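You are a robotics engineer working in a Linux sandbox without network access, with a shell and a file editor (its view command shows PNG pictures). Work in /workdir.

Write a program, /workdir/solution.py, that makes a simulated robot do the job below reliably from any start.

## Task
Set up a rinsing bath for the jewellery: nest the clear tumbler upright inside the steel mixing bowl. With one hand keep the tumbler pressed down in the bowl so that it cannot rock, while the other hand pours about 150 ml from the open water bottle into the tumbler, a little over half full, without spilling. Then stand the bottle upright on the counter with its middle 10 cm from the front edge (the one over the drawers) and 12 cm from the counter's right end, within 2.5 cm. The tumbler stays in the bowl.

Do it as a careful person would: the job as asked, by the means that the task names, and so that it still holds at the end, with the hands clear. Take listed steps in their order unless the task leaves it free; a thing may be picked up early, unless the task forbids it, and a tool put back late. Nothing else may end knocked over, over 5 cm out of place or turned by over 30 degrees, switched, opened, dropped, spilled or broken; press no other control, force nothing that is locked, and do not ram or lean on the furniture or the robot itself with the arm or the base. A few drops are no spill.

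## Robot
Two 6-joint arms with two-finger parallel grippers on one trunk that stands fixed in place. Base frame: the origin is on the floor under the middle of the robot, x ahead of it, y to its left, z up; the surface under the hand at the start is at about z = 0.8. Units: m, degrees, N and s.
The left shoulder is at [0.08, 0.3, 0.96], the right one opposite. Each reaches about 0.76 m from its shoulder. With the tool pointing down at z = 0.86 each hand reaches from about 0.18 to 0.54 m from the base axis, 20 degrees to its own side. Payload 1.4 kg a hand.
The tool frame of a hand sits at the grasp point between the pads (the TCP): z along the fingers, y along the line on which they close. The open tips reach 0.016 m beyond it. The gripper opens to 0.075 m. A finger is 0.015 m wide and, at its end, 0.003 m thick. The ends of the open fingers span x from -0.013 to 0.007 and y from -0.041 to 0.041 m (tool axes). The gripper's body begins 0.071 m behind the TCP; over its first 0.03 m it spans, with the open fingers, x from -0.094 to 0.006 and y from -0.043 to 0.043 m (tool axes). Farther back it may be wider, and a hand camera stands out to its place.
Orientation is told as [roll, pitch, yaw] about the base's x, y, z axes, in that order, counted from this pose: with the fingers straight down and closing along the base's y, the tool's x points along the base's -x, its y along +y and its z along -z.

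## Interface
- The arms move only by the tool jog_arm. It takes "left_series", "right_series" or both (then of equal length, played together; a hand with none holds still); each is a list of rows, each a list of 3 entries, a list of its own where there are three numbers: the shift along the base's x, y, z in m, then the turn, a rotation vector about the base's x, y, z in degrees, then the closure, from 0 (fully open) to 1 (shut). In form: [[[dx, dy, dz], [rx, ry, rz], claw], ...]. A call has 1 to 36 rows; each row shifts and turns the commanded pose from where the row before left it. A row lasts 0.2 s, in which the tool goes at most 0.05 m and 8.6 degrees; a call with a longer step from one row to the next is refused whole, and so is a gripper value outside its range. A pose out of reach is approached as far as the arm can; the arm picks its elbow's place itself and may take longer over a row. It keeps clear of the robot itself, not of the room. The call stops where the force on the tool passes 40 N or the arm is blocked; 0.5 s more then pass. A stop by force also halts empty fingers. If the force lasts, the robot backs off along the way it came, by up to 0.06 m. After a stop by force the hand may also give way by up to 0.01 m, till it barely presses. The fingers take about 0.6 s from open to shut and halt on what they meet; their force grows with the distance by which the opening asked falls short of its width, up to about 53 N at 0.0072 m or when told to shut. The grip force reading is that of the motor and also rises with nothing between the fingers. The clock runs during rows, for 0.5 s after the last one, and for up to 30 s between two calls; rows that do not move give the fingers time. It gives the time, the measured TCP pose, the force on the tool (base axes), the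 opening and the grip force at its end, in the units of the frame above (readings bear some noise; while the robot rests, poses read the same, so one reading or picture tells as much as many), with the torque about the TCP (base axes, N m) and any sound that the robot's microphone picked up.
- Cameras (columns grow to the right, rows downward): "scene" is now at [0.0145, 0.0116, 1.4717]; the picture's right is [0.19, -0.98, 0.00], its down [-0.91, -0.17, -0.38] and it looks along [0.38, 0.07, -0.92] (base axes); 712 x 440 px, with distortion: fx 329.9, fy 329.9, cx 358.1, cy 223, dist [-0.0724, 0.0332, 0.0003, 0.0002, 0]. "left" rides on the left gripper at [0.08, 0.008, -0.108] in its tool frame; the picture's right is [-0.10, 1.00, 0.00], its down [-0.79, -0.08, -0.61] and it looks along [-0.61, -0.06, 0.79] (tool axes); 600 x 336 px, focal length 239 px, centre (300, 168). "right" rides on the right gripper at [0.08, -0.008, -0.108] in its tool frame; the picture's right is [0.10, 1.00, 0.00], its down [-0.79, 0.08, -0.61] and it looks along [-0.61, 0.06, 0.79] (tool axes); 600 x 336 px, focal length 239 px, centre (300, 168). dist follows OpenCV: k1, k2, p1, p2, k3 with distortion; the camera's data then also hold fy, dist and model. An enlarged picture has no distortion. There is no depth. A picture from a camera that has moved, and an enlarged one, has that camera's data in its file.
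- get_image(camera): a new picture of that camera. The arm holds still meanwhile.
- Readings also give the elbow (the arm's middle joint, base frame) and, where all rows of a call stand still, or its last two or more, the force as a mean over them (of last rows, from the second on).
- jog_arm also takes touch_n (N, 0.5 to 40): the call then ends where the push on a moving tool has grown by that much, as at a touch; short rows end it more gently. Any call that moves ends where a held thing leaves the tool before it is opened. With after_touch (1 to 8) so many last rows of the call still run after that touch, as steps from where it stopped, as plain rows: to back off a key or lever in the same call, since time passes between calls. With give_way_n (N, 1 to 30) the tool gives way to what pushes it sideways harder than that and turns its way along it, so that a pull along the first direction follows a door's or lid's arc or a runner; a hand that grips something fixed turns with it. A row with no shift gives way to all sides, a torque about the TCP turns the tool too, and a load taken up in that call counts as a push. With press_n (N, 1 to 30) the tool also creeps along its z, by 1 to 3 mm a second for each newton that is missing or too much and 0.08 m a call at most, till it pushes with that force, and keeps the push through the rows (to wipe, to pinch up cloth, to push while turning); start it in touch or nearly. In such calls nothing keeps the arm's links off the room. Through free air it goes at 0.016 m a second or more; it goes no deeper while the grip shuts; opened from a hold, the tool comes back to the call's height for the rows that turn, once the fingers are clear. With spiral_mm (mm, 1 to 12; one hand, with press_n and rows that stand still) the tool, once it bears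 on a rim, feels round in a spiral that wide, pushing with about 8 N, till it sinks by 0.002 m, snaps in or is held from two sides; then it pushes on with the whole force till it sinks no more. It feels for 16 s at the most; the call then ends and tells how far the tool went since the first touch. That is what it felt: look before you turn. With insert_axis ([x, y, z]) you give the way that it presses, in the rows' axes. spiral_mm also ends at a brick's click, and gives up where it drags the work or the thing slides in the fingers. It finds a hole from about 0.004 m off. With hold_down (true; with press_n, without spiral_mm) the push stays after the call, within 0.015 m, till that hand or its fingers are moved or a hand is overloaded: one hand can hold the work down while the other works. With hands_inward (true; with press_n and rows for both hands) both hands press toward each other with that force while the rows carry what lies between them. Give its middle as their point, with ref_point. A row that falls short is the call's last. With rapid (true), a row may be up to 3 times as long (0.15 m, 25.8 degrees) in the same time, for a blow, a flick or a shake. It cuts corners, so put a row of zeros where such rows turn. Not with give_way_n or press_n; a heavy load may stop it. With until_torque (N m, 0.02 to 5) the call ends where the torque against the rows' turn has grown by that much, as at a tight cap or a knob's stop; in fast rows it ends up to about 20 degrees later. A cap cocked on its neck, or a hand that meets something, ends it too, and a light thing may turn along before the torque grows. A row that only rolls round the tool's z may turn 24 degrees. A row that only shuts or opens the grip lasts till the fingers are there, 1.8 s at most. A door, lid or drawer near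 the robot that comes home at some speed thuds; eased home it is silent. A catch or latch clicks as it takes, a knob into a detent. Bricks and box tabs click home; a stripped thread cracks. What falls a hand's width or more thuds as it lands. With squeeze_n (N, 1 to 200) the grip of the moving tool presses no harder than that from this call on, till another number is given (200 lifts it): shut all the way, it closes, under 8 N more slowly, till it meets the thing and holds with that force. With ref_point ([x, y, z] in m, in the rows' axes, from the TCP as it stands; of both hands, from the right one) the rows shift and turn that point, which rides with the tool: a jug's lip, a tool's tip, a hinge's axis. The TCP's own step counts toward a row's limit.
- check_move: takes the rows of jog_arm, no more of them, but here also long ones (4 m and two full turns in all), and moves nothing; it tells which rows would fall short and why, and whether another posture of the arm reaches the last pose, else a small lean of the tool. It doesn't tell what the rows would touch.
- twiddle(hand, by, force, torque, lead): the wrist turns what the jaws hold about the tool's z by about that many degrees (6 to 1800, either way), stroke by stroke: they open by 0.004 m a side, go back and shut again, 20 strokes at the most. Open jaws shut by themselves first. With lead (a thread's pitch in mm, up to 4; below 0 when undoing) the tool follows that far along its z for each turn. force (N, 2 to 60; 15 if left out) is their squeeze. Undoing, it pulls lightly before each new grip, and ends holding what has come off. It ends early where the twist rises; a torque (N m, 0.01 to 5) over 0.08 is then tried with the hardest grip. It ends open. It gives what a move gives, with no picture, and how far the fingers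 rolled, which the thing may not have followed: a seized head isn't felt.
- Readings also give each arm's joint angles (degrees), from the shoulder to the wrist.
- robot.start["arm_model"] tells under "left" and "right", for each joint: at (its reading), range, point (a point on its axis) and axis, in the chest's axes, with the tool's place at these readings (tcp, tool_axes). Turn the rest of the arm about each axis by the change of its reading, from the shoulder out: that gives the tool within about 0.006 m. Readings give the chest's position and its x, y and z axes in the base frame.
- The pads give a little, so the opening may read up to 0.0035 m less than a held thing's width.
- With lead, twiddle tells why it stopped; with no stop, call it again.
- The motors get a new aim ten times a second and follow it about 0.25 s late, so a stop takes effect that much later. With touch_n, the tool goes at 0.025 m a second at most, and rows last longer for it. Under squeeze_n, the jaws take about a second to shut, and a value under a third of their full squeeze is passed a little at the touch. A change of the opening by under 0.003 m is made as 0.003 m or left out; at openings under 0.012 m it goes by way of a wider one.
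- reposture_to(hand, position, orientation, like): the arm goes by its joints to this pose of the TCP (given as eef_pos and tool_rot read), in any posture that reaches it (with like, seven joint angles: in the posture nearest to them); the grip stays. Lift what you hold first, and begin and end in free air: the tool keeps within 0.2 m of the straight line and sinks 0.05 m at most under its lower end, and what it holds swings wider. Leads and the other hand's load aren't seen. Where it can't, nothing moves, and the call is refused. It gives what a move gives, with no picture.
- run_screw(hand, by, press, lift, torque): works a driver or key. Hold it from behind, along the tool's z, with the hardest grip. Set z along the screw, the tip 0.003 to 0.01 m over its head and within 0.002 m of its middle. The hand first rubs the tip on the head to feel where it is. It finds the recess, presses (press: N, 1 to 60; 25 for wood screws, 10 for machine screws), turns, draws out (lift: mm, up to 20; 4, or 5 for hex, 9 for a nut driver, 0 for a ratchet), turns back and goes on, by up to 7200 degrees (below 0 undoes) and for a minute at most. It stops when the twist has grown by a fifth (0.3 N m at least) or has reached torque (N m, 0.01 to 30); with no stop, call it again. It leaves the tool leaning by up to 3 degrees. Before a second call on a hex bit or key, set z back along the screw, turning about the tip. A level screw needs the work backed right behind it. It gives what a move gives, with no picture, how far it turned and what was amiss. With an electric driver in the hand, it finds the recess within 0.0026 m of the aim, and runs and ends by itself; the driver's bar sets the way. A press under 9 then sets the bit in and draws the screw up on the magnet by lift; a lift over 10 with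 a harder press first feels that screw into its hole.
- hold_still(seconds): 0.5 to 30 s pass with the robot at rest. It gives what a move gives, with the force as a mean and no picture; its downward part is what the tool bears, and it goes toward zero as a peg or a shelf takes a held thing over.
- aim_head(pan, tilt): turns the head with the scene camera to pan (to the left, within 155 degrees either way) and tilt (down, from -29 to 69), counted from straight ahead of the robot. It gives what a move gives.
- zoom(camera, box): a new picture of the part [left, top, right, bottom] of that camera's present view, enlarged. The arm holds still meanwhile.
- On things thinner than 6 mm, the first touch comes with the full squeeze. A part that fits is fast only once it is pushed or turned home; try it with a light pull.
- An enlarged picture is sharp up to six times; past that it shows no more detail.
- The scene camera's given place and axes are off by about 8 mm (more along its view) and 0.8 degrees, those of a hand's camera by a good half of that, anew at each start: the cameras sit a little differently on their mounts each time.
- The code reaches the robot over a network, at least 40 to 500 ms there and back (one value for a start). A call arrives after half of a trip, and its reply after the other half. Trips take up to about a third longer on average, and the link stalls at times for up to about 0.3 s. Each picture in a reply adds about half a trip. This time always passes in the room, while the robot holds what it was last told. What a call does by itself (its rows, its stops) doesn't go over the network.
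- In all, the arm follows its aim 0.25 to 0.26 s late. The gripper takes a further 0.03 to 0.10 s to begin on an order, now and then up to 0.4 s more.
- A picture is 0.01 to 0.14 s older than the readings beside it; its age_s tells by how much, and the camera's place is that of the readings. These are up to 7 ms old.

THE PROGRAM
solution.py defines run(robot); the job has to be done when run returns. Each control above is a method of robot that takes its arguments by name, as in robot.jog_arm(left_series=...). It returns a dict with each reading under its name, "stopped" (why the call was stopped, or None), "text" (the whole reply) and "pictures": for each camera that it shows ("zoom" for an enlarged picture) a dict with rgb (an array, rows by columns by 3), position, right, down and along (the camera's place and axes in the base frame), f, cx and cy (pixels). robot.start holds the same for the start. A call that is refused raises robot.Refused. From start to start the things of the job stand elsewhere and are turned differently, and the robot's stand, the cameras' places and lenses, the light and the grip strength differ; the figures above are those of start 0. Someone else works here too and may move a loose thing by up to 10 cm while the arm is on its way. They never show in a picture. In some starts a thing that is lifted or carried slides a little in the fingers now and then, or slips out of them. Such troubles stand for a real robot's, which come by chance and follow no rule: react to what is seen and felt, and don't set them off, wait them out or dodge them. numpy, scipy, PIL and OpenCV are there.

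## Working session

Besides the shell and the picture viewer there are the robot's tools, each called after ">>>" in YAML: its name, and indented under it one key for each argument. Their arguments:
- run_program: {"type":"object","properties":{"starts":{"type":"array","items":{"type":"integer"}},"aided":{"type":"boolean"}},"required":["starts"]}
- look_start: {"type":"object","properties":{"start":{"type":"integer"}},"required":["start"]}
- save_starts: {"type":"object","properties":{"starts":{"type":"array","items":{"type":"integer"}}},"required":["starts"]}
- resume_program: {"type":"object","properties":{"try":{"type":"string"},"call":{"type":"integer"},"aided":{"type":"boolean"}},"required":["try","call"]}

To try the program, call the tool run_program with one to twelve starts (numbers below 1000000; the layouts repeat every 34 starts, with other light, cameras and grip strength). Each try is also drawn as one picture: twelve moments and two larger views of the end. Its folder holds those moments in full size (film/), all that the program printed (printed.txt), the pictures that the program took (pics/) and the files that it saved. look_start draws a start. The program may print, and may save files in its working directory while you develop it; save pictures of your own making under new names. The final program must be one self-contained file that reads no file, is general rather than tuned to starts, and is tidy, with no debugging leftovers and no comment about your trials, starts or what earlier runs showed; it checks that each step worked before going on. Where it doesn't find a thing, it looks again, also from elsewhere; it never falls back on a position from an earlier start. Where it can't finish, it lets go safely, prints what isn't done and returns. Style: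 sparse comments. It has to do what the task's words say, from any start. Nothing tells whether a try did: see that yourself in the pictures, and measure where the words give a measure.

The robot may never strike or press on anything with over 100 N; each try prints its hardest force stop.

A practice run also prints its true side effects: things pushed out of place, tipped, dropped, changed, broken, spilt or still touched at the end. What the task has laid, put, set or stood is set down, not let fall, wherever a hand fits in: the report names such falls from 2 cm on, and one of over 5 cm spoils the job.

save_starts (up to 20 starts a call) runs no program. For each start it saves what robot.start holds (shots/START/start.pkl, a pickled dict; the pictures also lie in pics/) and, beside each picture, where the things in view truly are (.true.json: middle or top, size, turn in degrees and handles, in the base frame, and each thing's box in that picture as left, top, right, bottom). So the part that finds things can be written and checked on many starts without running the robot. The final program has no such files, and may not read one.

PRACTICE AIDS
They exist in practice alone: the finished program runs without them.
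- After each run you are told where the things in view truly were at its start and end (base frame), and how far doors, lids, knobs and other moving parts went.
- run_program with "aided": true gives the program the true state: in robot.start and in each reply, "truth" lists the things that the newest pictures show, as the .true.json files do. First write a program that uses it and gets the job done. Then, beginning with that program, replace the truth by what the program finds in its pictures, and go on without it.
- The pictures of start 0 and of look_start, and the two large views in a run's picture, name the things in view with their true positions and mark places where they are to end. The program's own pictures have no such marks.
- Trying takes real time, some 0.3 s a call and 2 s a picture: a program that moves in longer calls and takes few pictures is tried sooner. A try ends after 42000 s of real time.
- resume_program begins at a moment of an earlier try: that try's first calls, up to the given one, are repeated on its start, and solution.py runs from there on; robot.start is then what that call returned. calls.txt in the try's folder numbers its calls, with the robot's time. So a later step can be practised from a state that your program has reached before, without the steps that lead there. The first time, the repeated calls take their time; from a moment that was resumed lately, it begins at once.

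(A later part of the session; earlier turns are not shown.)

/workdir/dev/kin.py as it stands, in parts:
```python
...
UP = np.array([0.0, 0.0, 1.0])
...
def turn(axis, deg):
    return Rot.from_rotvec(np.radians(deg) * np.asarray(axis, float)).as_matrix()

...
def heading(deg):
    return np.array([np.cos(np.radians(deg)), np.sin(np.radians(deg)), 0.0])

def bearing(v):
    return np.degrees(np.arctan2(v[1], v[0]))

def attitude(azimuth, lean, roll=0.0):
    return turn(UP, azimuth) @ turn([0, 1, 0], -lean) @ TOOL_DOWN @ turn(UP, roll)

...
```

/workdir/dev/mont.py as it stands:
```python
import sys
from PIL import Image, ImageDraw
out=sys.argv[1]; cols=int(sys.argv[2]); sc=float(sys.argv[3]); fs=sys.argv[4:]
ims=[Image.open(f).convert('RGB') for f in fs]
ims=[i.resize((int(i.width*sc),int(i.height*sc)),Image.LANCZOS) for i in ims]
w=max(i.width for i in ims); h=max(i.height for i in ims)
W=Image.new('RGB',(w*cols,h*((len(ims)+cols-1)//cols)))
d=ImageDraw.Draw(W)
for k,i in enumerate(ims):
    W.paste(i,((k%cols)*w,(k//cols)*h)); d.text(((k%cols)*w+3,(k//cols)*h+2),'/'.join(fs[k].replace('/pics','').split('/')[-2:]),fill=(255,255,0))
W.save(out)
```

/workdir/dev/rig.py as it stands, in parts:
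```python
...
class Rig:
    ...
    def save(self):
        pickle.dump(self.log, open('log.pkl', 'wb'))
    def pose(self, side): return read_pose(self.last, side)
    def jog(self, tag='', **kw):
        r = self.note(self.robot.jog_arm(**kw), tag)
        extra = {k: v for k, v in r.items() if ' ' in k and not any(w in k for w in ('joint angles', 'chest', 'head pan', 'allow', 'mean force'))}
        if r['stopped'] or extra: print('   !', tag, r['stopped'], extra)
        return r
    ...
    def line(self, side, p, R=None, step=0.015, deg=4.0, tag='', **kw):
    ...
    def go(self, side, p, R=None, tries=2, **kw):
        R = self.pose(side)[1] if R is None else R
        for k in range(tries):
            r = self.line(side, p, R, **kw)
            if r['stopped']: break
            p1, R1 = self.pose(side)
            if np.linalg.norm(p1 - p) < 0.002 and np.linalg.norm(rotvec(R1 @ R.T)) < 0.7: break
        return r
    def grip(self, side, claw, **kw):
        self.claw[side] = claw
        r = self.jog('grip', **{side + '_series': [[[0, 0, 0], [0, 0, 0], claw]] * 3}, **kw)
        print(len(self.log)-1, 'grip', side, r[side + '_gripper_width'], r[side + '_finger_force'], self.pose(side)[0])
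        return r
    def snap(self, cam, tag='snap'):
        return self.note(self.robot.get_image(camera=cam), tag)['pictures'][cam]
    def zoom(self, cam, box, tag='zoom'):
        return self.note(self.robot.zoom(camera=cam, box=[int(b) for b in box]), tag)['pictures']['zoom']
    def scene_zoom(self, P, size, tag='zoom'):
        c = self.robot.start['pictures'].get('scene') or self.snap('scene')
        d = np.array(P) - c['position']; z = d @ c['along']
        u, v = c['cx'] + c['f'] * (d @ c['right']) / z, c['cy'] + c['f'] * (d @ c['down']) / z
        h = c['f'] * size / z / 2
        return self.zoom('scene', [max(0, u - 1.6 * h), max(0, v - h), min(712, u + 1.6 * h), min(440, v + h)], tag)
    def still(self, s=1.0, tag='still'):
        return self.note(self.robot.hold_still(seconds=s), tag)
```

View /workdir/view/a.png

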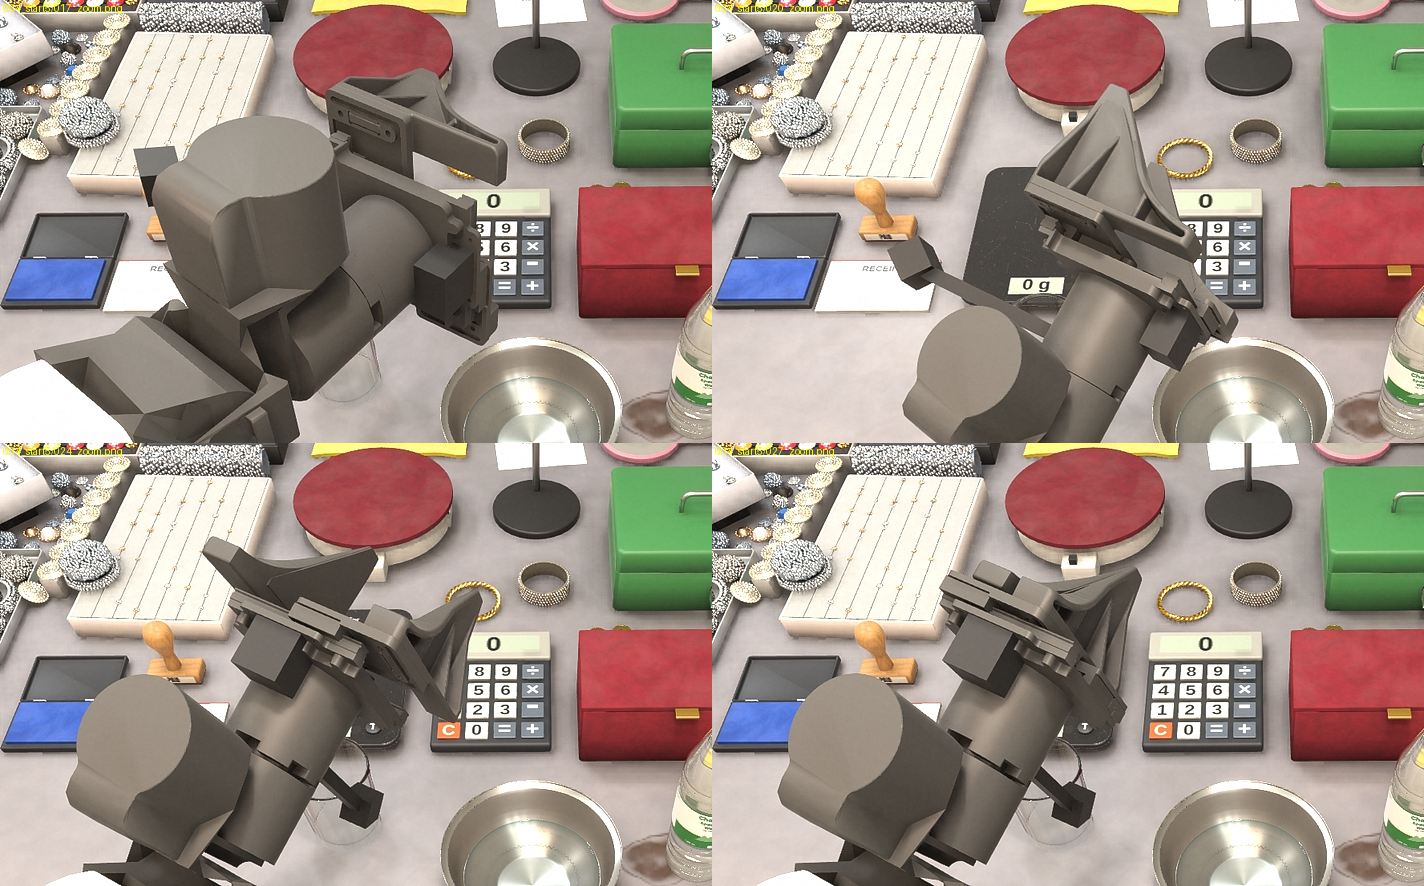

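```bash
cd /workdir; cat > dev/util.py <<'E'
import numpy as np, json, pickle, glob, cv2, os
from PIL import Image
def load_pic(f):
    c=json.load(open(f[:-4]+'.json'))
    c={k:(np.array(v,float) if isinstance(v,list) else v) for k,v in c.items()}
    c['rgb']=np.array(Image.open(f).convert('RGB')); return c
def proj(c,P):
    d=np.atleast_2d(P)-c['position']; z=d@c['along']
    x,y=d@c['right']/z,d@c['down']/z
    if 'dist' in c:
        k1,k2,p1,p2,k3=c['dist']; r2=x*x+y*y; k=1+k1*r2+k2*r2*r2+k3*r2**3
        x,y=x*k+2*p1*x*y+p2*(r2+2*x*x), y*k+p1*(r2+2*y*y)+2*p2*x*y
    uv=np.stack([c['cx']+c['f']*x,c['cy']+c.get('fy',c['f'])*y],-1); uv[z<0.01]=np.nan
    return uv
def circ(c,r,z=None,n=60):
    a=np.linspace(0,2*np.pi,n); P=np.array(c,float)+r*np.stack([np.cos(a),np.sin(a),0*a],1)
    if z is not None: P[:,2]=z
    return P
def dots(im,uv,col,s=1,r=1):
    for u,v in uv:
        if np.isfinite(u) and abs(u)<1e4 and abs(v)<1e4: cv2.circle(im,(int(round((u+.5)*s-.5)),int(round((v+.5)*s-.5))),r,col,-1)
def sheet(ims,cols,out):
    w=max(i.shape[1] for i in ims);h=max(i.shape[0] for i in ims)
    W=np.zeros((h*((len(ims)+cols-1)//cols),w*cols,3),np.uint8)
    for k,i in enumerate(ims):
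        if i.ndim==2: i=np.dstack([i]*3)
        W[(k//cols)*h:(k//cols)*h+i.shape[0],(k%cols)*w:(k%cols)*w+i.shape[1]]=i
    Image.fromarray(W).save(out)
def label(im,t):
    cv2.putText(im,t,(3,14),cv2.FONT_HERSHEY_SIMPLEX,0.45,(0,0,0),3); cv2.putText(im,t,(3,14),cv2.FONT_HERSHEY_SIMPLEX,0.45,(255,255,0),1); return im
E
python3 - <<'E'
import sys; sys.path.insert(0,'dev')
from util import *
ims=[]
for f in sorted(glob.glob('runs/004_start5/pics/*left.png')+glob.glob('runs/004_start5/pics/*right.png')):
    c=load_pic(f); im=c['rgb'].copy()
    dots(im,proj(c,circ([.53,.209,.892],.039)),(255,0,0))
    dots(im,proj(c,circ([.446,.013,.87],.084)),(255,0,0))
    dots(im,proj(c,circ([.485,-.154,1.013],.014)),(255,0,0))
    dots(im,proj(c,circ([.485,-.154,.8],.032)),(255,0,0))
    dots(im,proj(c,np.linspace([.35,-.35,.8],[.35,1,.8],100)),(255,0,0))
    dots(im,proj(c,np.linspace([.35,-.35,.8],[1,-.35,.8],60)),(255,0,0))
    ims.append(label(im,f[-13:]))
sheet(ims,3,'view/a.png')
E
```

```text
(no output)
```

View /workdir/view/a.png

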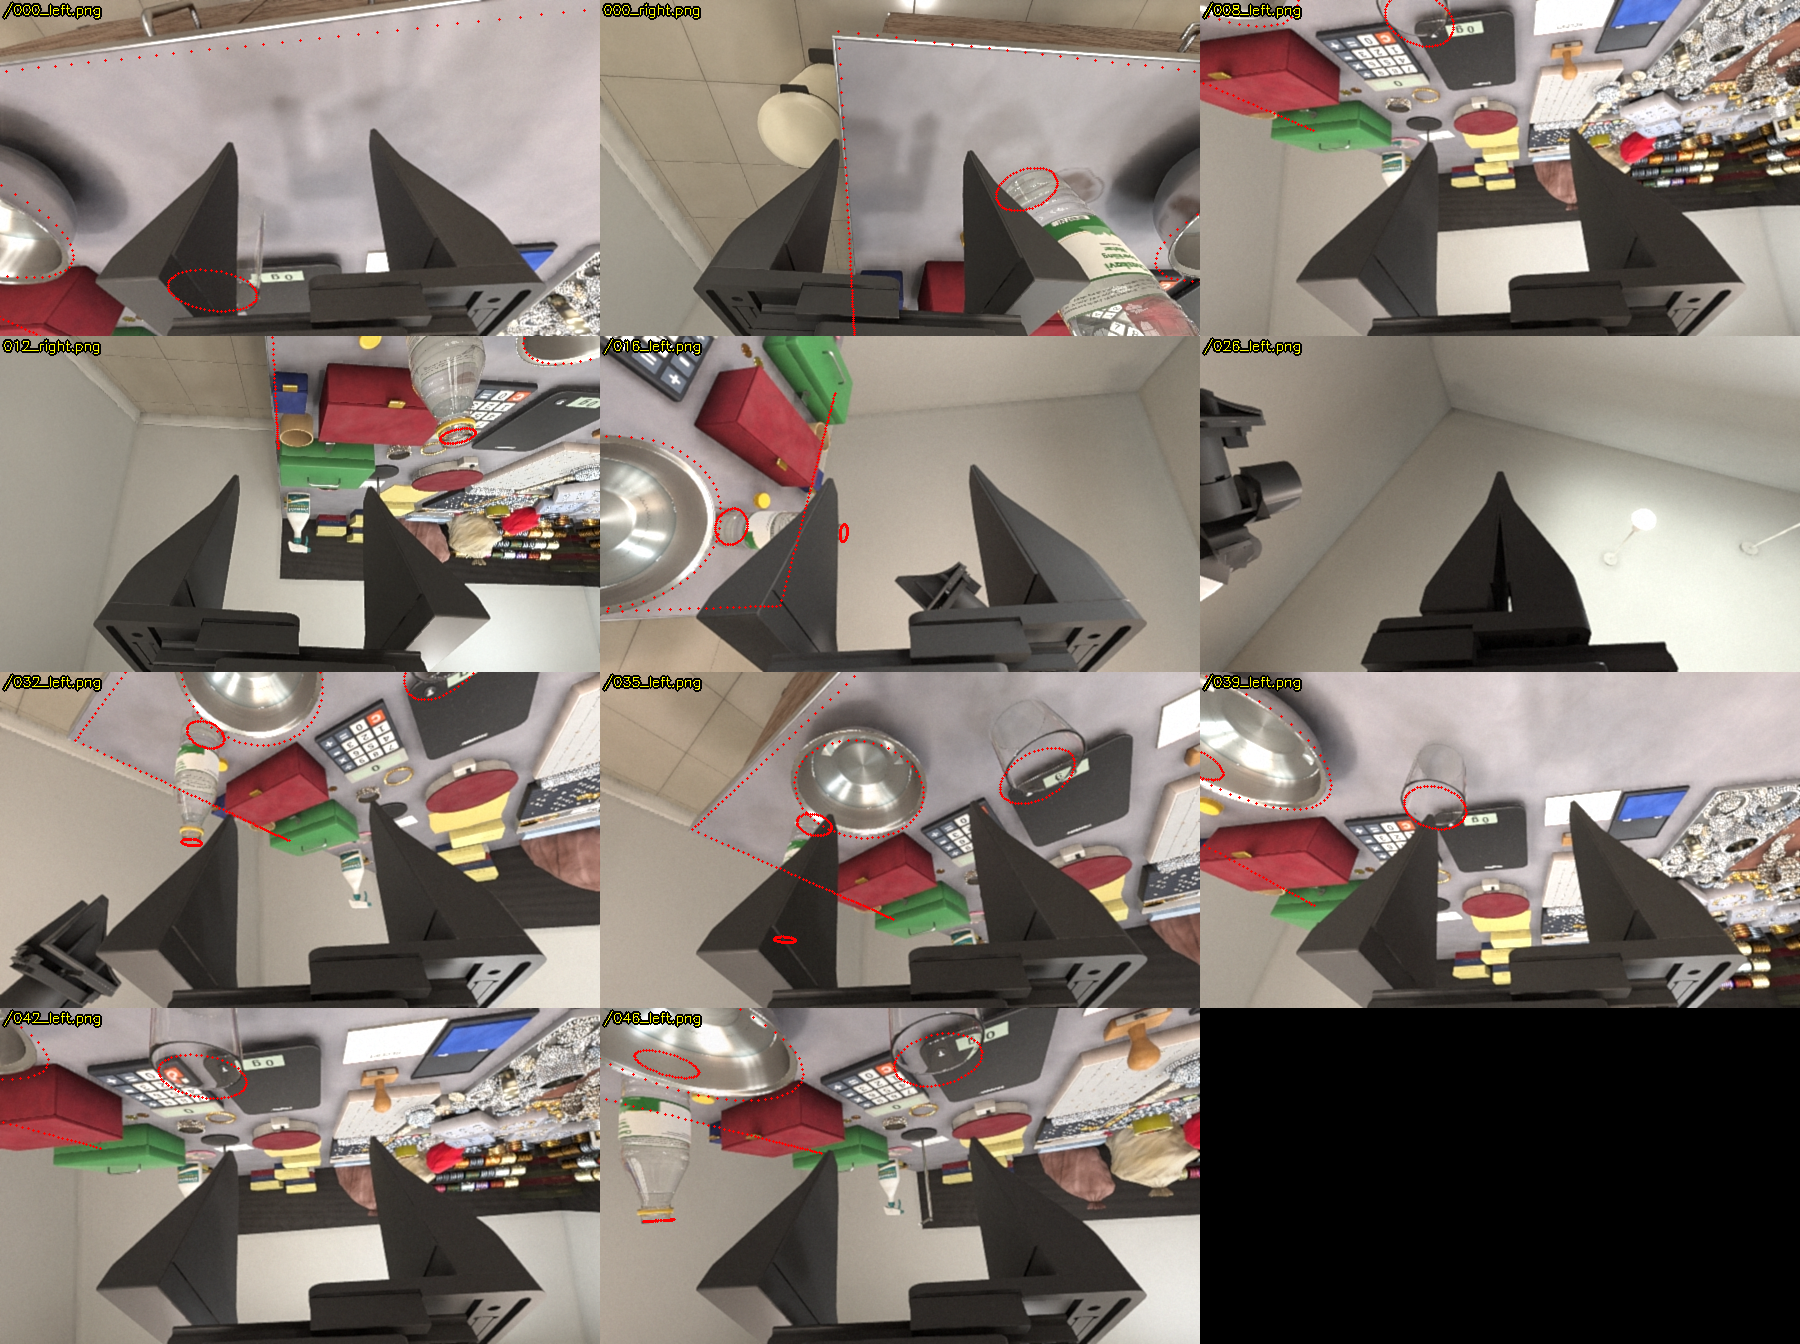

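```bash
cd /workdir; cat > dev/e3.py <<'E'
def run(robot):
    g = Rig(robot)
    try:
        T=np.array(g.truth['tumbler']['centre']); B=np.array(g.truth['wash bowl']['centre']); W=np.array(g.truth['water bottle']['centre'])
        for s,y in (('left',.3),('right',-.3)):
            g.go(s,[0.39,y,0.98],attitude(0,0),tag='up',tries=1)
        lean=45
        def pinch(C,z):
            az=bearing(C-g.chain['left'].base)
            p=C+0.035*heading(az+90)+0.004*heading(az); p[2]=z
            return p,attitude(az,lean)
        p,R=pinch(T,0.882)
        g.claw['left']=1-0.035/0.075
        g.go('left',p+[0,0,0.07],R,tag='above'); g.snap('left','above')
        g.go('left',p,R,tag='down',step=0.008); g.snap('left','down'); g.scene_zoom(T,0.2)
        g.grip('left',1.0,squeeze_n=30); g.snap('left','pinched'); print(g.truth['tumbler'])
        g.go('left',p+[0,0,0.1],R,tag='lift',step=0.008); g.snap('left','lifted'); print(g.truth['tumbler'])
        p,R=pinch(B,0.886)
        g.go('left',p+[0,0,0.095],R,tag='over'); g.snap('left','over'); print(g.truth['tumbler'])
        g.go('left',p+[0,0,0.02],R,tag='in',step=0.008); g.snap('left','in'); print(g.truth['tumbler'])
        r=g.line('left',p-[0,0,0.015],R,tag='touch',step=0.003,touch_n=4); print(r['text']); g.snap('left','touch'); print(g.truth['tumbler'])
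        r=g.jog('press',left_series=[[[0,0,0],[0,0,0],1.0]]*10,press_n=5,hold_down=True,insert_axis=[0,0,-1]); print(r['text']); g.snap('left','press'); print(g.truth['tumbler'])
        g.scene_zoom(B,0.2)
        az=bearing(W-g.chain['right'].base); R=attitude(az,72); p=W.copy(); p[2]=0.895
        g.go('right',[0.36,-0.3,1.0],attitude(az,40),tag='pre0',tries=1)
        g.go('right',p-0.08*R[:,2],R,tag='pre'); g.snap('right','pre'); g.scene_zoom(W,0.3)
        g.go('right',p,R,tag='grasp',step=0.008); g.snap('right','grasp'); print(g.truth['water bottle'])
        g.grip('right',1.0,squeeze_n=20); g.snap('right','gripped'); print(g.truth['water bottle'])
        g.go('right',p+[0,0,0.05],R,tag='lift',step=0.008); g.snap('right','lifted'); print(g.truth['water bottle']); g.scene_zoom(W,0.3)
    finally:
        g.save()
E
cat dev/kin.py dev/rig.py dev/e3.py > solution.py
```

```text
(no output)
```

>>> run_program:
  starts: [5]
  aided: true

```text
start 5: the program ran to its end; ended at 48 s after 38 calls; force stops 0; side effects: bottle is still touched; tumbler is still touched; picture: runs/005_start5/film.png
truly, at the start (base frame, m): tumbler middle [0.53, 0.209, 0.846], turned 118.0 degrees; wash bowl top [0.446, 0.013, 0.804], turned -50.0 degrees; water bottle middle [0.485, -0.154, 0.906], turned -93.0 degrees; counter packing end top [0.49, 0.02, 0.8], turned -90.0 degrees; lid middle [0.56, -0.2, 0.806], turned -90.0 degrees; ring box lid middle [0.669, -0.312, 0.84], turned to -0.0 degrees (shut 0.0, open 100.0); ring box middle [0.67, -0.312, 0.818], turned -90.0 degrees; counter scale tare button middle [0.649, 0.19, 0.819], slid to -0.0 (shut 0.0, open 0.002); wash bowl middle [0.446, 0.013, 0.835], turned -50.0 degrees; receipt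 pad middle [0.665, 0.43, 0.802], turned -90.0 degrees; long gift box lid middle [0.672, -0.145, 0.879], turned to -0.0 degrees (shut 0.0, open 100.0); top right drawer middle [0.541, 0.481, 0.667], slid to 0.0 (shut 0.0, open 0.36); long gift box middle [0.672, -0.145, 0.837], turned -90.0 degrees; clear key middle [0.647, 0.107, 0.815], slid to -0.0 (shut 0.0, open 0.002); 0 key middle [0.647, 0.076, 0.815], slid to -0.0 (shut 0.0, open 0.002); 1 key middle [0.677, 0.107, 0.815], slid to -0.0 (shut 0.0, open 0.002)
truly, at the end (base frame, m): tumbler middle [0.451, 0.009, 0.853], turned 97.0 degrees; wash bowl top [0.448, 0.012, 0.804], turned -51.0 degrees; water bottle middle [0.481, -0.156, 0.941], turned -93.0 degrees; counter packing end top [0.49, 0.02, 0.8], turned -90.0 degrees; wash bowl middle [0.448, 0.012, 0.835], turned -51.0 degrees; long gift box lid middle [0.672, -0.145, 0.879], turned to -0.0 degrees (shut 0.0, open 100.0); equals key middle [0.647, 0.045, 0.815], slid to -0.0 (shut 0.0, open 0.002); plus key middle [0.647, 0.014, 0.815], slid to -0.0 (shut 0.0, open 0.002); 0 key middle [0.647, 0.076, 0.815], slid to -0.0 (shut 0.0, open 0.002); clear key middle [0.647, 0.107, 0.815], slid to -0.0 (shut 0.0, open 0.002); long gift box middle [0.672, -0.145, 0.837], turned -90.0 degrees; 3 key middle [0.677, 0.045, 0.815], slid to -0.0 (shut 0.0, open 0.002); minus key middle [0.677, 0.014, 0.815], slid to -0.0 (shut 0.0, open 0.002); 2 key middle [0.677, 0.076, 0.815], slid to -0.0 (shut 0.0, open 0.002); 1 key middle [0.677, 0.107, 0.815], slid to -0.0 (shut 0.0, open 0.002); 6 key middle [0.707, 0.045, 0.815], slid to -0.0 (shut 0.0, open 0.002)
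truly, parts that move: ring box lid turns from 0 (shut) to 100 (open) degrees: -0 at the start, -0 to -0 on the way, -0 at the end; counter scale tare button slides from 0 (shut) to 2 (open) mm: -0 at the start, -0 to -0 on the way, -0 at the end; long gift box lid turns from 0 (shut) to 100 (open) degrees: -0 at the start, -0 to -0 on the way, -0 at the end; top right drawer slides from 0 (shut) to 360 (open) mm: 0 at the start, 0 to 0 on the way, 0 at the end; clear key slides from 0 (shut) to 2 (open) mm: -0 at the start, -0 to -0 on the way, -0 at the end; 0 key slides from 0 (shut) to 2 (open) mm: -0 at the start, -0 to -0 on the way, -0 at the end; 1 key slides from 0 (shut) to 2 (open) mm: -0 at the start, -0 to -0 on the way, -0 at the end; 4 key slides from 0 (shut) to 2 (open) mm: -0 at the start, -0 to -0 on the way, -0 at the end
ft_joint angles: [31.7, 22.3, 0.0, 107.5, 5.0, 86.4, -3.7]
left_elbow: [0.1618, 0.2371, 1.2039]
right_eef_pos: [0.3906, -0.3004, 0.9748]
right_tool_rot: [0.1, 0.4, 0.2]
right_ft_force: [-0.3, -1.3, -0.3]
right_mean force: [-0.31, 0.02, -0.19]
right_ft_torque: [0.0, -0.01, 0.03]
right_gripper_width: 0.075
right_finger_force: 0.2
right_joint angles: [-0.1, 23.3, 0.0, 77.7, 79.4, 89.9, -0.3]
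right_elbow: [0.1839, -0.3001, 1.2032]
left joints allow a turn about the tool's z of: [110.0, -120.0]
chest position: [-0.0001, 0.0, 0.9601]
chest axes: [[1.0, 0.0, 0.0001], [0.0, 1.0, -0.0001], [-0.0001, 0.0001, 1.0]]
head pan, tilt: [-0.2, 61.6]
{'name': 'tumbler', 'centre': [0.45, 0.011, 0.853], 'size': [0.08, 0.078, 0.092], 'yaw': 97.0, 'tilt': 5, 'foot_top_z': [0.802, 0.903]}
   ! pre0 None {'left_still pressing with': 5}
25 pre0 right err mm [ 0.2 -0.1  0.1] deg [ 0.1  0.5 -0.5] F [3.3, 0.0, 1.9] q [-5.8, -18.4, 0.0, 121.0, 40.5, 74.7, -19.1]
   ! pre None {'left_still pressing with': 5}
26 pre right err mm [ 1.5 -1.2  2.6] deg [-0.4 -0.9  0.6] F [0.7, -1.5, 4.2] q [18.5, -6.9, 0.0, 158.3, -44.1, 89.1, -1.0]
   ! pre None {'left_still pressing with': 5}
27 pre right err mm [0.5 0.4 0.4] deg [ 0.1 -0.4 -0.1] F [-0.2, -1.1, 3.2] q [19.2, -6.7, 0.0, 158.4, -44.2, 90.5, 0.1]
   ! grasp None {'left_still pressing with': 5}
30 grasp right err mm [-5.  -2.1 -4. ] deg [-0.3  0.7 -0.1] F [-4.5, -1.3, 0.9] q [19.0, 14.3, 0.0, 144.2, -49.8, 90.1, 0.0]
   ! grasp None {'left_still pressing with': 5}
31 grasp right err mm [2.5 1.1 3.6] deg [ 0.  -0.3 -0. ] F [-2.2, -2.0, 0.5] q [19.0, 14.5, 0.0, 142.6, -49.3, 90.1, 0.0]
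{'name': 'water bottle', 'centre': [0.485, -0.154, 0.906], 'size': [0.064, 0.064, 0.213], 'yaw': -93.0, 'tilt': 0, 'foot_top_z': [0.8, 1.013]}
   ! grip None {'left_still pressing with': 5}
33 grip right 0.0611 16.2 [ 0.488  -0.1514  0.8975]
{'name': 'water bottle', 'centre': [0.485, -0.154, 0.907], 'size': [0.064, 0.064, 0.213], 'yaw': -93.0, 'tilt': 0, 'foot_top_z': [0.8, 1.013]}
   ! lift None {'left_still pressing with': 5}
35 lift right err mm [-21.5  -7.  -45.7] deg [-2.8  8.2 -0.2] F [2.5, 2.4, -7.6] q [19.1, 6.7, 0.0, 141.2, -31.3, 90.3, 0.2]
   ! lift None {'left_still pressing with': 5}
36 lift right err mm [  1.3   1.6 -11. ] deg [-0.6  2.  -0.1] F [3.4, 1.7, -8.2] q [19.2, 6.4, 0.0, 138.1, -34.4, 90.2, 0.2]
{'name': 'water bottle', 'centre': [0.481, -0.157, 0.941], 'size': [0.064, 0.064, 0.213], 'yaw': -93.0, 'tilt': 2, 'foot_top_z': [0.833, 1.049]}
```

```bash
cd /workdir; grep -v "^right_\|^chest\|^head\|^left_elb\|^left_joint" runs/005_start5/printed.txt | cut -c1-200 | head -60; cat runs/005_start5/calls.txt | tr '\n' ';'; ls runs/005_start5/pics | grep png | tr '\n' ' '; python3 dev/mont.py view/a.png 3 0.9 $(ls runs/005_start5/pics/*.png | tail -n +4)
```

```text
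1 up left err mm [-0.1 -0.1 -5.1] deg [-0.2  0.8  0. ] F [-0.4, 0.1, -1.9] q [-0.1, 23.6, 0.0, 77.3, 79.9, 89.8, 0.0]
2 up right err mm [-0.5 -0.3 -5.9] deg [0.1 0.7 0.2] F [-0.6, -1.4, -2.6] q [-0.1, 23.4, 0.0, 77.8, 79.5, 89.9, -0.3]
3 above left err mm [-0.7  1.6  6. ] deg [ 0.3 -0.6  0.8] F [2.8, 0.1, 0.9] q [6.0, 16.9, 0.0, 99.4, 18.3, 87.3, -3.2]
4 above left err mm [-0.2 -1.4  4.4] deg [-0.3 -0.8 -0.4] F [-4.5, 1.2, -1.4] q [6.0, 17.0, 0.0, 99.8, 17.6, 86.0, -3.7]
6 down left err mm [ 0.3 -0.6  1.3] deg [-0.2 -0.2 -0.3] F [1.2, -0.6, 2.2] q [5.8, 23.0, 0.0, 109.0, 3.0, 86.0, -3.7]
9 grip left 0.0062 45.9 [0.5409 0.2403 0.8826]
{'name': 'tumbler', 'centre': [0.533, 0.206, 0.846], 'size': [0.08, 0.078, 0.092], 'yaw': 122.0, 'tilt': 1, 'foot_top_z': [0.8, 0.893]}
11 lift left err mm [-11.    4.3 -30.3] deg [1.2 4.8 0.1] F [-2.7, -0.5, -7.2] q [5.8, 18.5, 0.0, 95.9, 25.6, 87.0, -4.1]
12 lift left err mm [-1.9  2.3 -4.8] deg [0.5 1.2 0.3] F [-3.0, -0.4, -5.8] q [5.8, 17.1, 0.0, 93.8, 25.5, 86.7, -3.7]
{'name': 'tumbler', 'centre': [0.531, 0.212, 0.936], 'size': [0.08, 0.078, 0.092], 'yaw': 123.0, 'tilt': 4, 'foot_top_z': [0.886, 0.987]}
14 over left err mm [ 2.9  4.4 13.2] deg [-0.9 -1.2 -0.1] F [-5.2, 3.6, -5.3] q [30.8, 15.7, 0.0, 93.2, 24.8, 85.7, -4.0]
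15 over left err mm [ 1.3 -0.4  5.4] deg [-0.3 -0.6 -0.1] F [-4.7, 3.4, -3.4] q [31.6, 16.7, 0.0, 93.2, 24.4, 86.4, -3.7]
{'name': 'tumbler', 'centre': [0.452, 0.01, 0.944], 'size': [0.08, 0.078, 0.092], 'yaw': 97.0, 'tilt': 5, 'foot_top_z': [0.893, 0.994]}
17 in left err mm [ 1.5 -0.9  3.3] deg [-0.2 -0.2 -0.1] F [-1.6, 1.3, 0.1] q [31.6, 21.2, 0.0, 105.0, 8.6, 86.3, -3.6]
18 in left err mm [ 0.3 -1.1  0.4] deg [-0.2 -0.3 -0.2] F [2.3, -1.1, 1.0] q [31.7, 21.2, 0.0, 105.8, 7.7, 86.4, -3.6]
{'name': 'tumbler', 'centre': [0.45, 0.011, 0.865], 'size': [0.08, 0.078, 0.092], 'yaw': 97.0, 'tilt': 5, 'foot_top_z': [0.814, 0.915]}
   ! touch stopped in row 4 (left hand): the force on the tool changed by as much as was asked; the commanded pose now lies on the row's line, as far along as the tool got {'stopped in row 4 (left han
20 touch left err mm [-3.2  1.8 26.2] deg [ 0.7  0.8 -0.2] F [0.8, 0.5, -1.7] q [31.6, 21.8, 0.0, 106.4, 7.9, 86.5, -3.8]
t: 27.9
left_eef_pos: [0.4669, 0.0405, 0.8972]
left_tool_rot: [0.1, -44.0, -36.9]
left_ft_force: [0.8, 0.5, -1.7]
left_ft_torque: [0.01, -0.01, 0.0]
left_gripper_width: 0.006
left_finger_force: 32.3
left joints allow a turn about the tool's z of: [110.0, -120.0]
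stopped in row 4 (left hand): the force on the tool changed by as much as was asked; the commanded pose now lies on the row's line, as far along as the tool got
{'name': 'tumbler', 'centre': [0.446, 0.013, 0.856], 'size': [0.08, 0.078, 0.092], 'yaw': 97.0, 'tilt': 5, 'foot_top_z': [0.805, 0.906]}
   ! press None {'left_still pressing with': 5}
t: 30.6
left_eef_pos: [0.4699, 0.0382, 0.8931]
left_tool_rot: [0.1, -45.3, -36.9]
left_ft_force: [0.2, 0.0, 4.4]
left_mean force: [0.04, 0.45, 3.41]
left_still pressing with: 5
left_ft_torque: [0.09, 0.19, -0.07]
left_gripper_width: 0.006
left_finger_force: 32.4
left joints allow a turn about the tool's z of: [110.0, -120.0]
{'name': 'tumbler', 'centre': [0.45, 0.011, 0.853], 'size': [0.08, 0.078, 0.092], 'yaw': 97.0, 'tilt': 5, 'foot_top_z': [0.802, 0.903]}
   ! pre0 None {'left_still pressing with': 5}
25 pre0 right err mm [ 0.2 -0.1  0.1] deg [ 0.1  0.5 -0.5] F [3.3, 0.0, 1.9] q [-5.8, -18.4, 0.0, 121.0, 40.5, 74.7, -19.1]
   ! pre None {'left_still pressing with': 5}
26 pre right err mm [ 1.5 -1.2  2.6] deg [-0.4 -0.9  0.6] F [0.7, -1.5, 4.2] q [18.5, -6.9, 0.0, 158.3, -44.1, 89.1, -1.0]
   ! pre None {'left_still pressing with': 5}
27 pre right err mm [0.5 0.4 0.4] deg [ 0.1 -0.4 -0.1] F [-0.2, -1.1, 3.2] q [19.2, -6.7, 0.0, 158.4, -44.2, 90.5, 0.1]
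   ! grasp None {'left_still pressing with': 5}
30 grasp right err mm [-5.  -2.1 -4. ] deg [-0.3  0.7 -0.1] F [-4.5, -1.3, 0.9] q [19.0, 14.3, 0.0, 144.2, -49.8, 90.1, 0.0]
   ! grasp None {'left_still pressing with': 5}
31 grasp right err mm [2.5 1.1 3.6] deg [ 0.  -0.3 -0. ] F [-2.2, -2.0, 0.5] q [19.0, 14.5, 0.0, 142.6, -49.3, 90.1, 0.0]
{'name': 'water bottle', 'centre': [0.485, -0.154, 0.906], 'size': [0.064, 0.064, 0.213], 'yaw': -93.0, 'tilt': 0, 'foot_top_z': [0.8, 1.013]}
   ! grip None {'left_still pressing with': 5}
33 grip right 0.0611 16.2 [ 0.488  -0.1514  0.8975]
{'name': 'water bottle', 'centre': [0.485, -0.154, 0.907], 'size': [0.064, 0.064, 0.213], 'yaw': -93.0, 'tilt': 0, 'foot_top_z': [0.8, 1.013]}
   ! lift None {'left_still pressing with': 5}
35 lift right err mm [-21.5  -7.  -45.7] deg [-2.8  8.2 -0.2] F [2.5, 2.4, -7.6] q [19.1, 6.7, 0.0, 141.2, -31.3, 90.3, 0.2]
   ! lift None {'left_still pressing with': 5}
36 lift right err mm [  1.3   1.6 -11. ] deg [-0.6  2.  -0.1] F [3.4, 1.7, -8.2] q [19.2, 6.4, 0.0, 138.1, -34.4, 90.2, 0.2]
{'name': 'water bottle', 'centre': [0.481, -0.157, 0.941], 'size': [0.064, 0.064, 0.213], 'yaw': -93.0, 'tilt': 2, 'foot_top_z': [0.833, 1.049]}
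1 2.1 s jog_arm;2 4.1 s jog_arm;3 7.0 s jog_arm;4 7.8 s jog_arm;5 7.9 s get_image;6 10.5 s jog_arm;7 10.6 s get_image;8 10.7 s zoom;9 13.5 s jog_arm;10 13.6 s get_image;11 16.8 s jog_arm;12 18.4 s jog_arm;13 18.4 s get_image;14 22.1 s jog_arm;15 22.8 s jog_arm;16 22.9 s get_image;17 25.7 s jog_arm;18 26.5 s jog_arm;19 26.6 s get_image;20 27.9 s jog_arm;21 27.9 s get_image;22 30.6 s jog_arm;23 30.6 s get_image;24 30.7 s zoom;25 33.8 s jog_arm;26 36.5 s jog_arm;27 37.3 s jog_arm;28 37.4 s get_image;29 37.5 s zoom;30 40.1 s jog_arm;31 40.9 s jog_arm;32 40.9 s get_image;33 43.4 s jog_arm;34 43.4 s get_image;35 45.4 s jog_arm;36 47.4 s jog_arm;37 47.5 s get_image;38 47.6 s zoom;000_left.png 000_right.png 000_scene.png 006_left.png 008_left.png 009_zoom.png 012_left.png 015_left.png 019_left.png 022_left.png 025_left.png 027_left.png 028_zoom.png 033_right.png 034_zoom.png 038_right.png 040_right.png 044_right.png 045_zoom.png 
```

View /workdir/view/a.png

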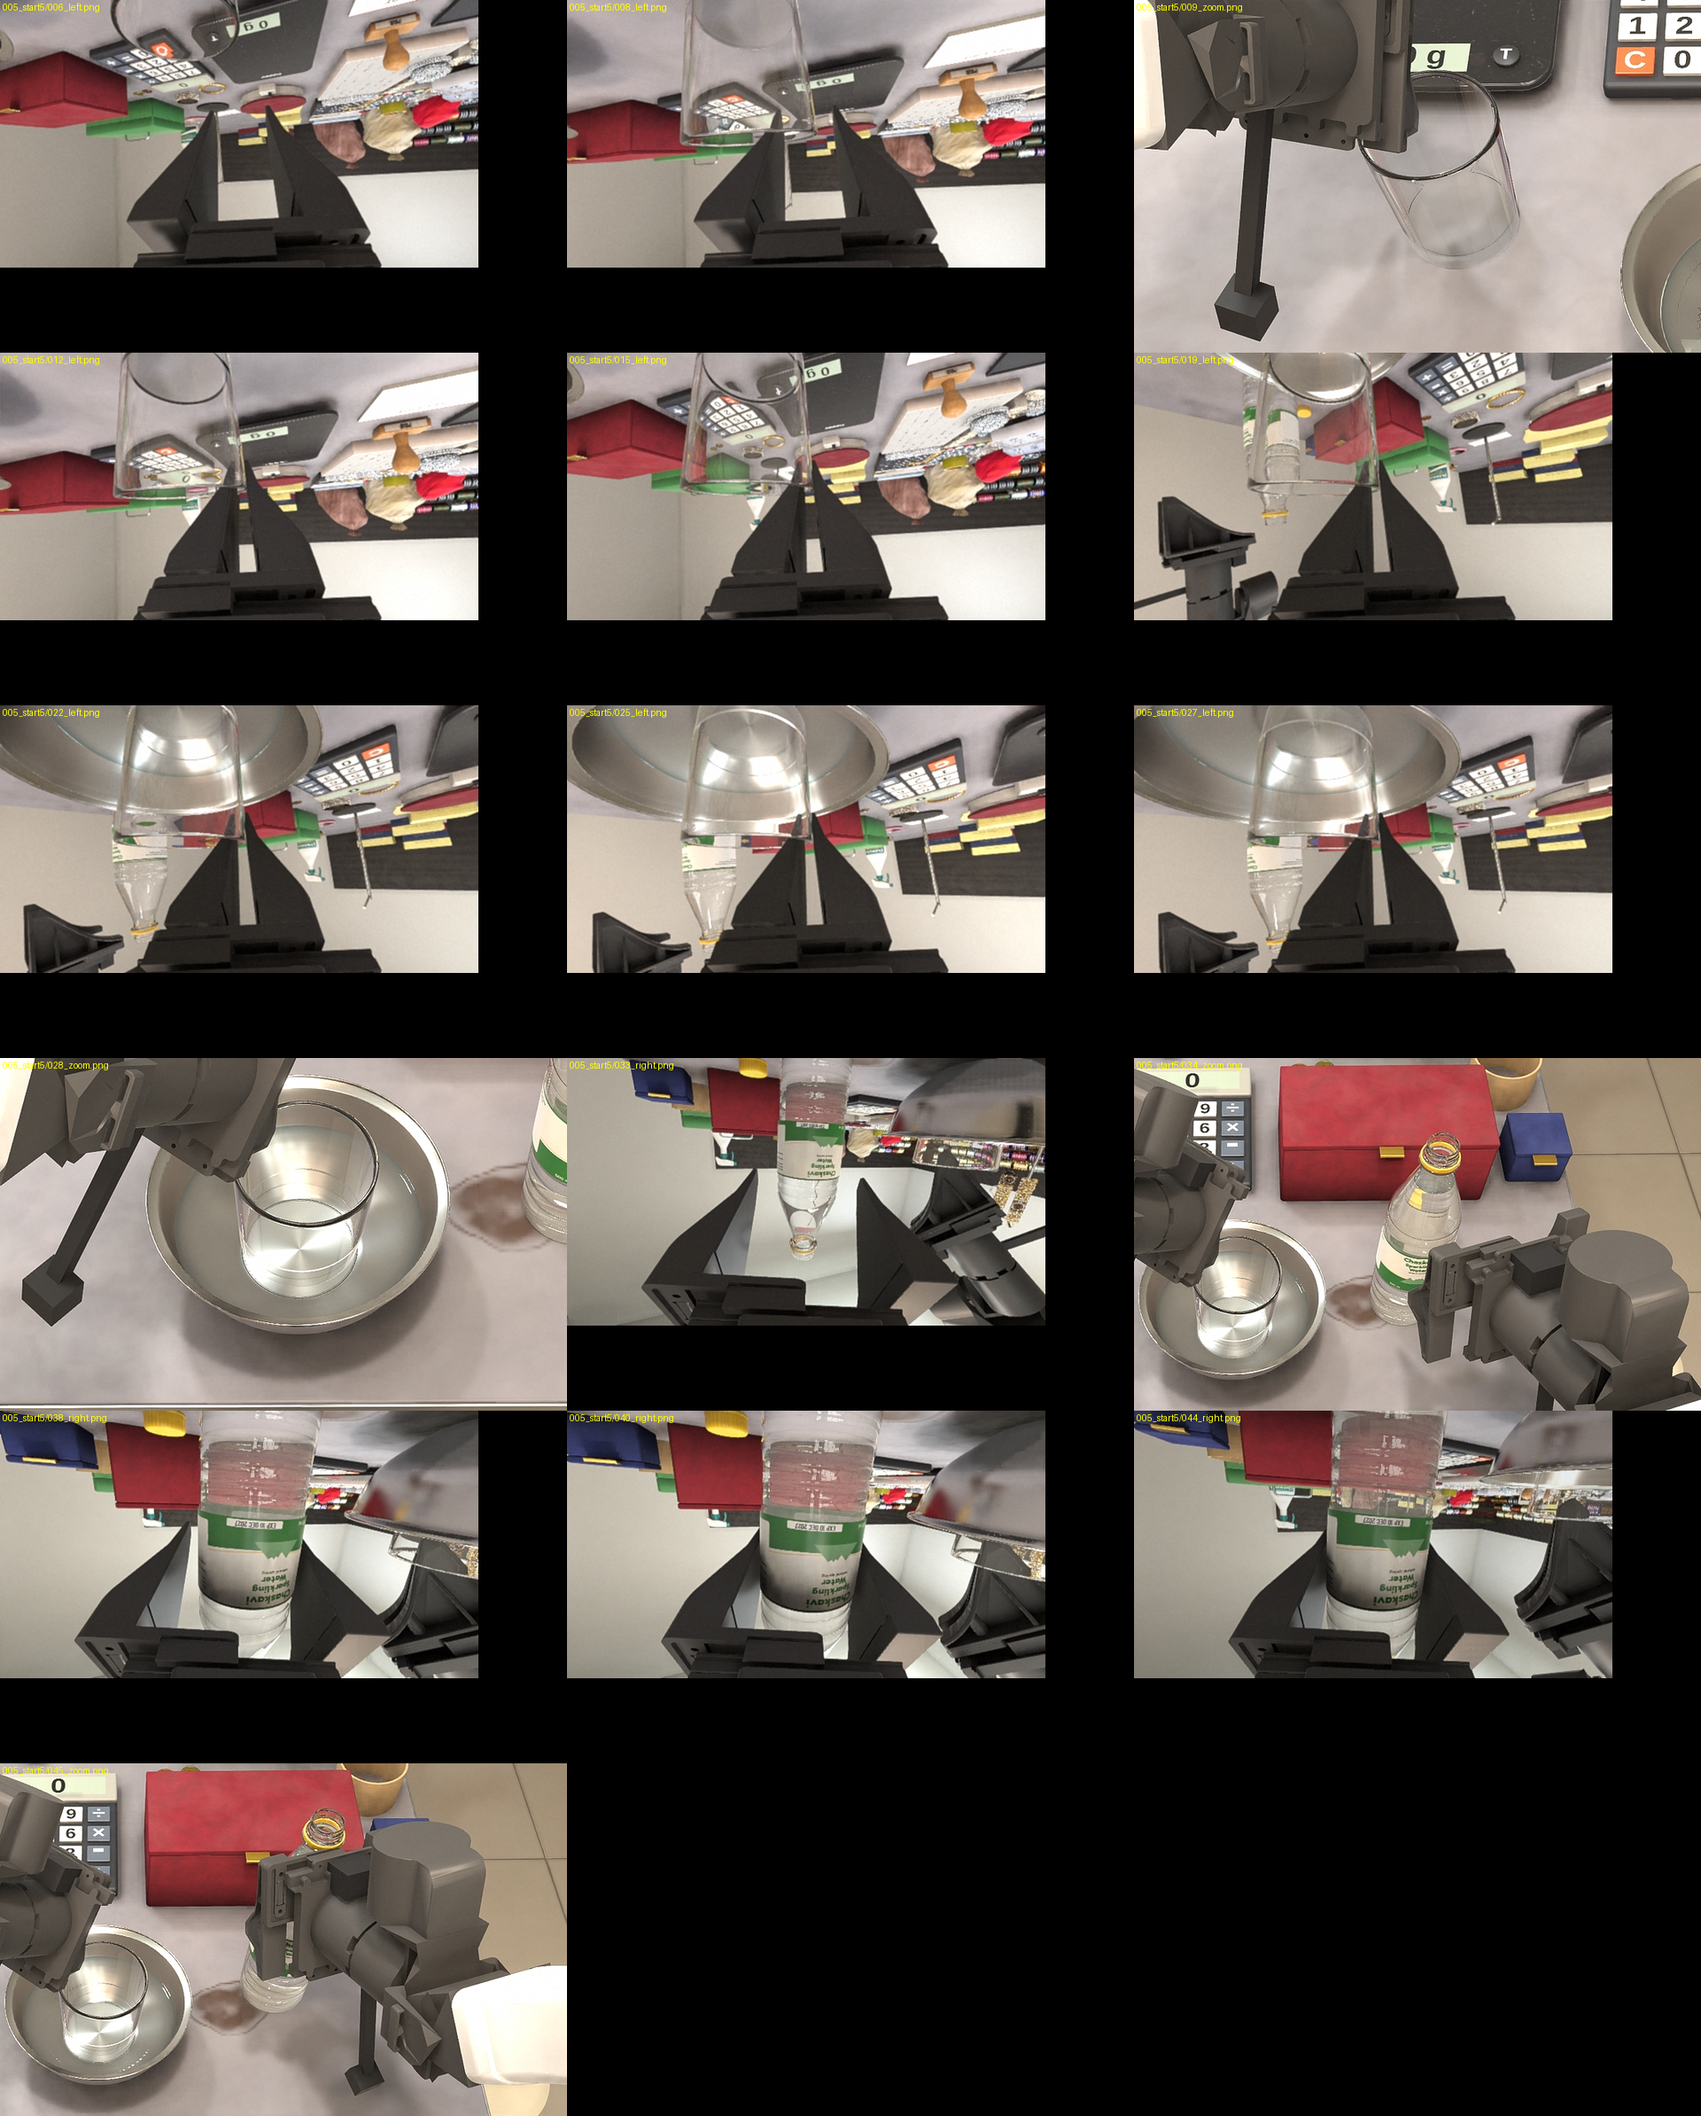

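```bash
cd /workdir; sed -i "s/'allow', 'mean force'/'allow', 'mean force', 'still pressing'/; s/print('   !', tag, r\['stopped'\], extra)/print('   !', tag, str(r['stopped'])[:100], '' if r['stopped'] else str(extra)[:300])/" dev/rig.py
cat > dev/e4.py <<'E'
def run(robot):
    g = Rig(robot); g.claw={'left':1.0,'right':1.0}
    try:
        g.still(0.5); g.snap('scene')
        SC=robot.get_image(camera='scene')['pictures']['scene']; robot.start['pictures']['scene']=SC
        C=np.array([0.45,0.011,0.9])
        Rg=attitude(0,72); b=Rg.T@UP; m=b*(0.213-0.095)
        beta,sig=95,-75
        def at(tau,z,back=0.015):
            Rb=turn(UP,beta)@turn([0,1,0],tau); R=Rb@turn(UP,sig)@Rg
            lip=C-back*heading(beta); lip[2]=z
            return lip-0.012*Rb[:,0]-R@m,R
        p,R=g.pose('right'); g.go('right',p+[0,0,0.02],R,tag='lift')
        p,R=at(25,1.04,0.06); g.go('right',p,R,tag='t25'); 
        for tau,z in [(45,0.99),(52,0.965),(56,0.955),(60,0.945),(64,0.94),(68,0.935),(71,0.93),(74,0.925),(77,0.92),(80,0.92)]:
            p,R=at(tau,z); g.go('right',p,R,tag=f't{tau}',step=0.006,deg=2,tries=2 if tau<50 else 1)
            g.snap('left',f't{tau}'); g.scene_zoom(C,0.2); print(g.truth['water bottle'])
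            r=g.still(2.0); print(r['right_mean force'],r['right_ft_torque'],r['right_eef_pos'],[k for k in r if 'sound' in k or 'hear' in k])
        g.snap('left'); g.zoom('left',[100,0,330,130]);g.scene_zoom(C,0.2)
        p,R=at(45,0.99); g.go('right',p,R,tag='back',step=0.008,deg=4,tries=1)
        g.snap('left'); g.zoom('left',[100,0,330,130]);g.scene_zoom(C,0.2)
    finally:
        g.save()
E
cat dev/kin.py dev/rig.py dev/e4.py > solution.py
```

```text
(no output)
```

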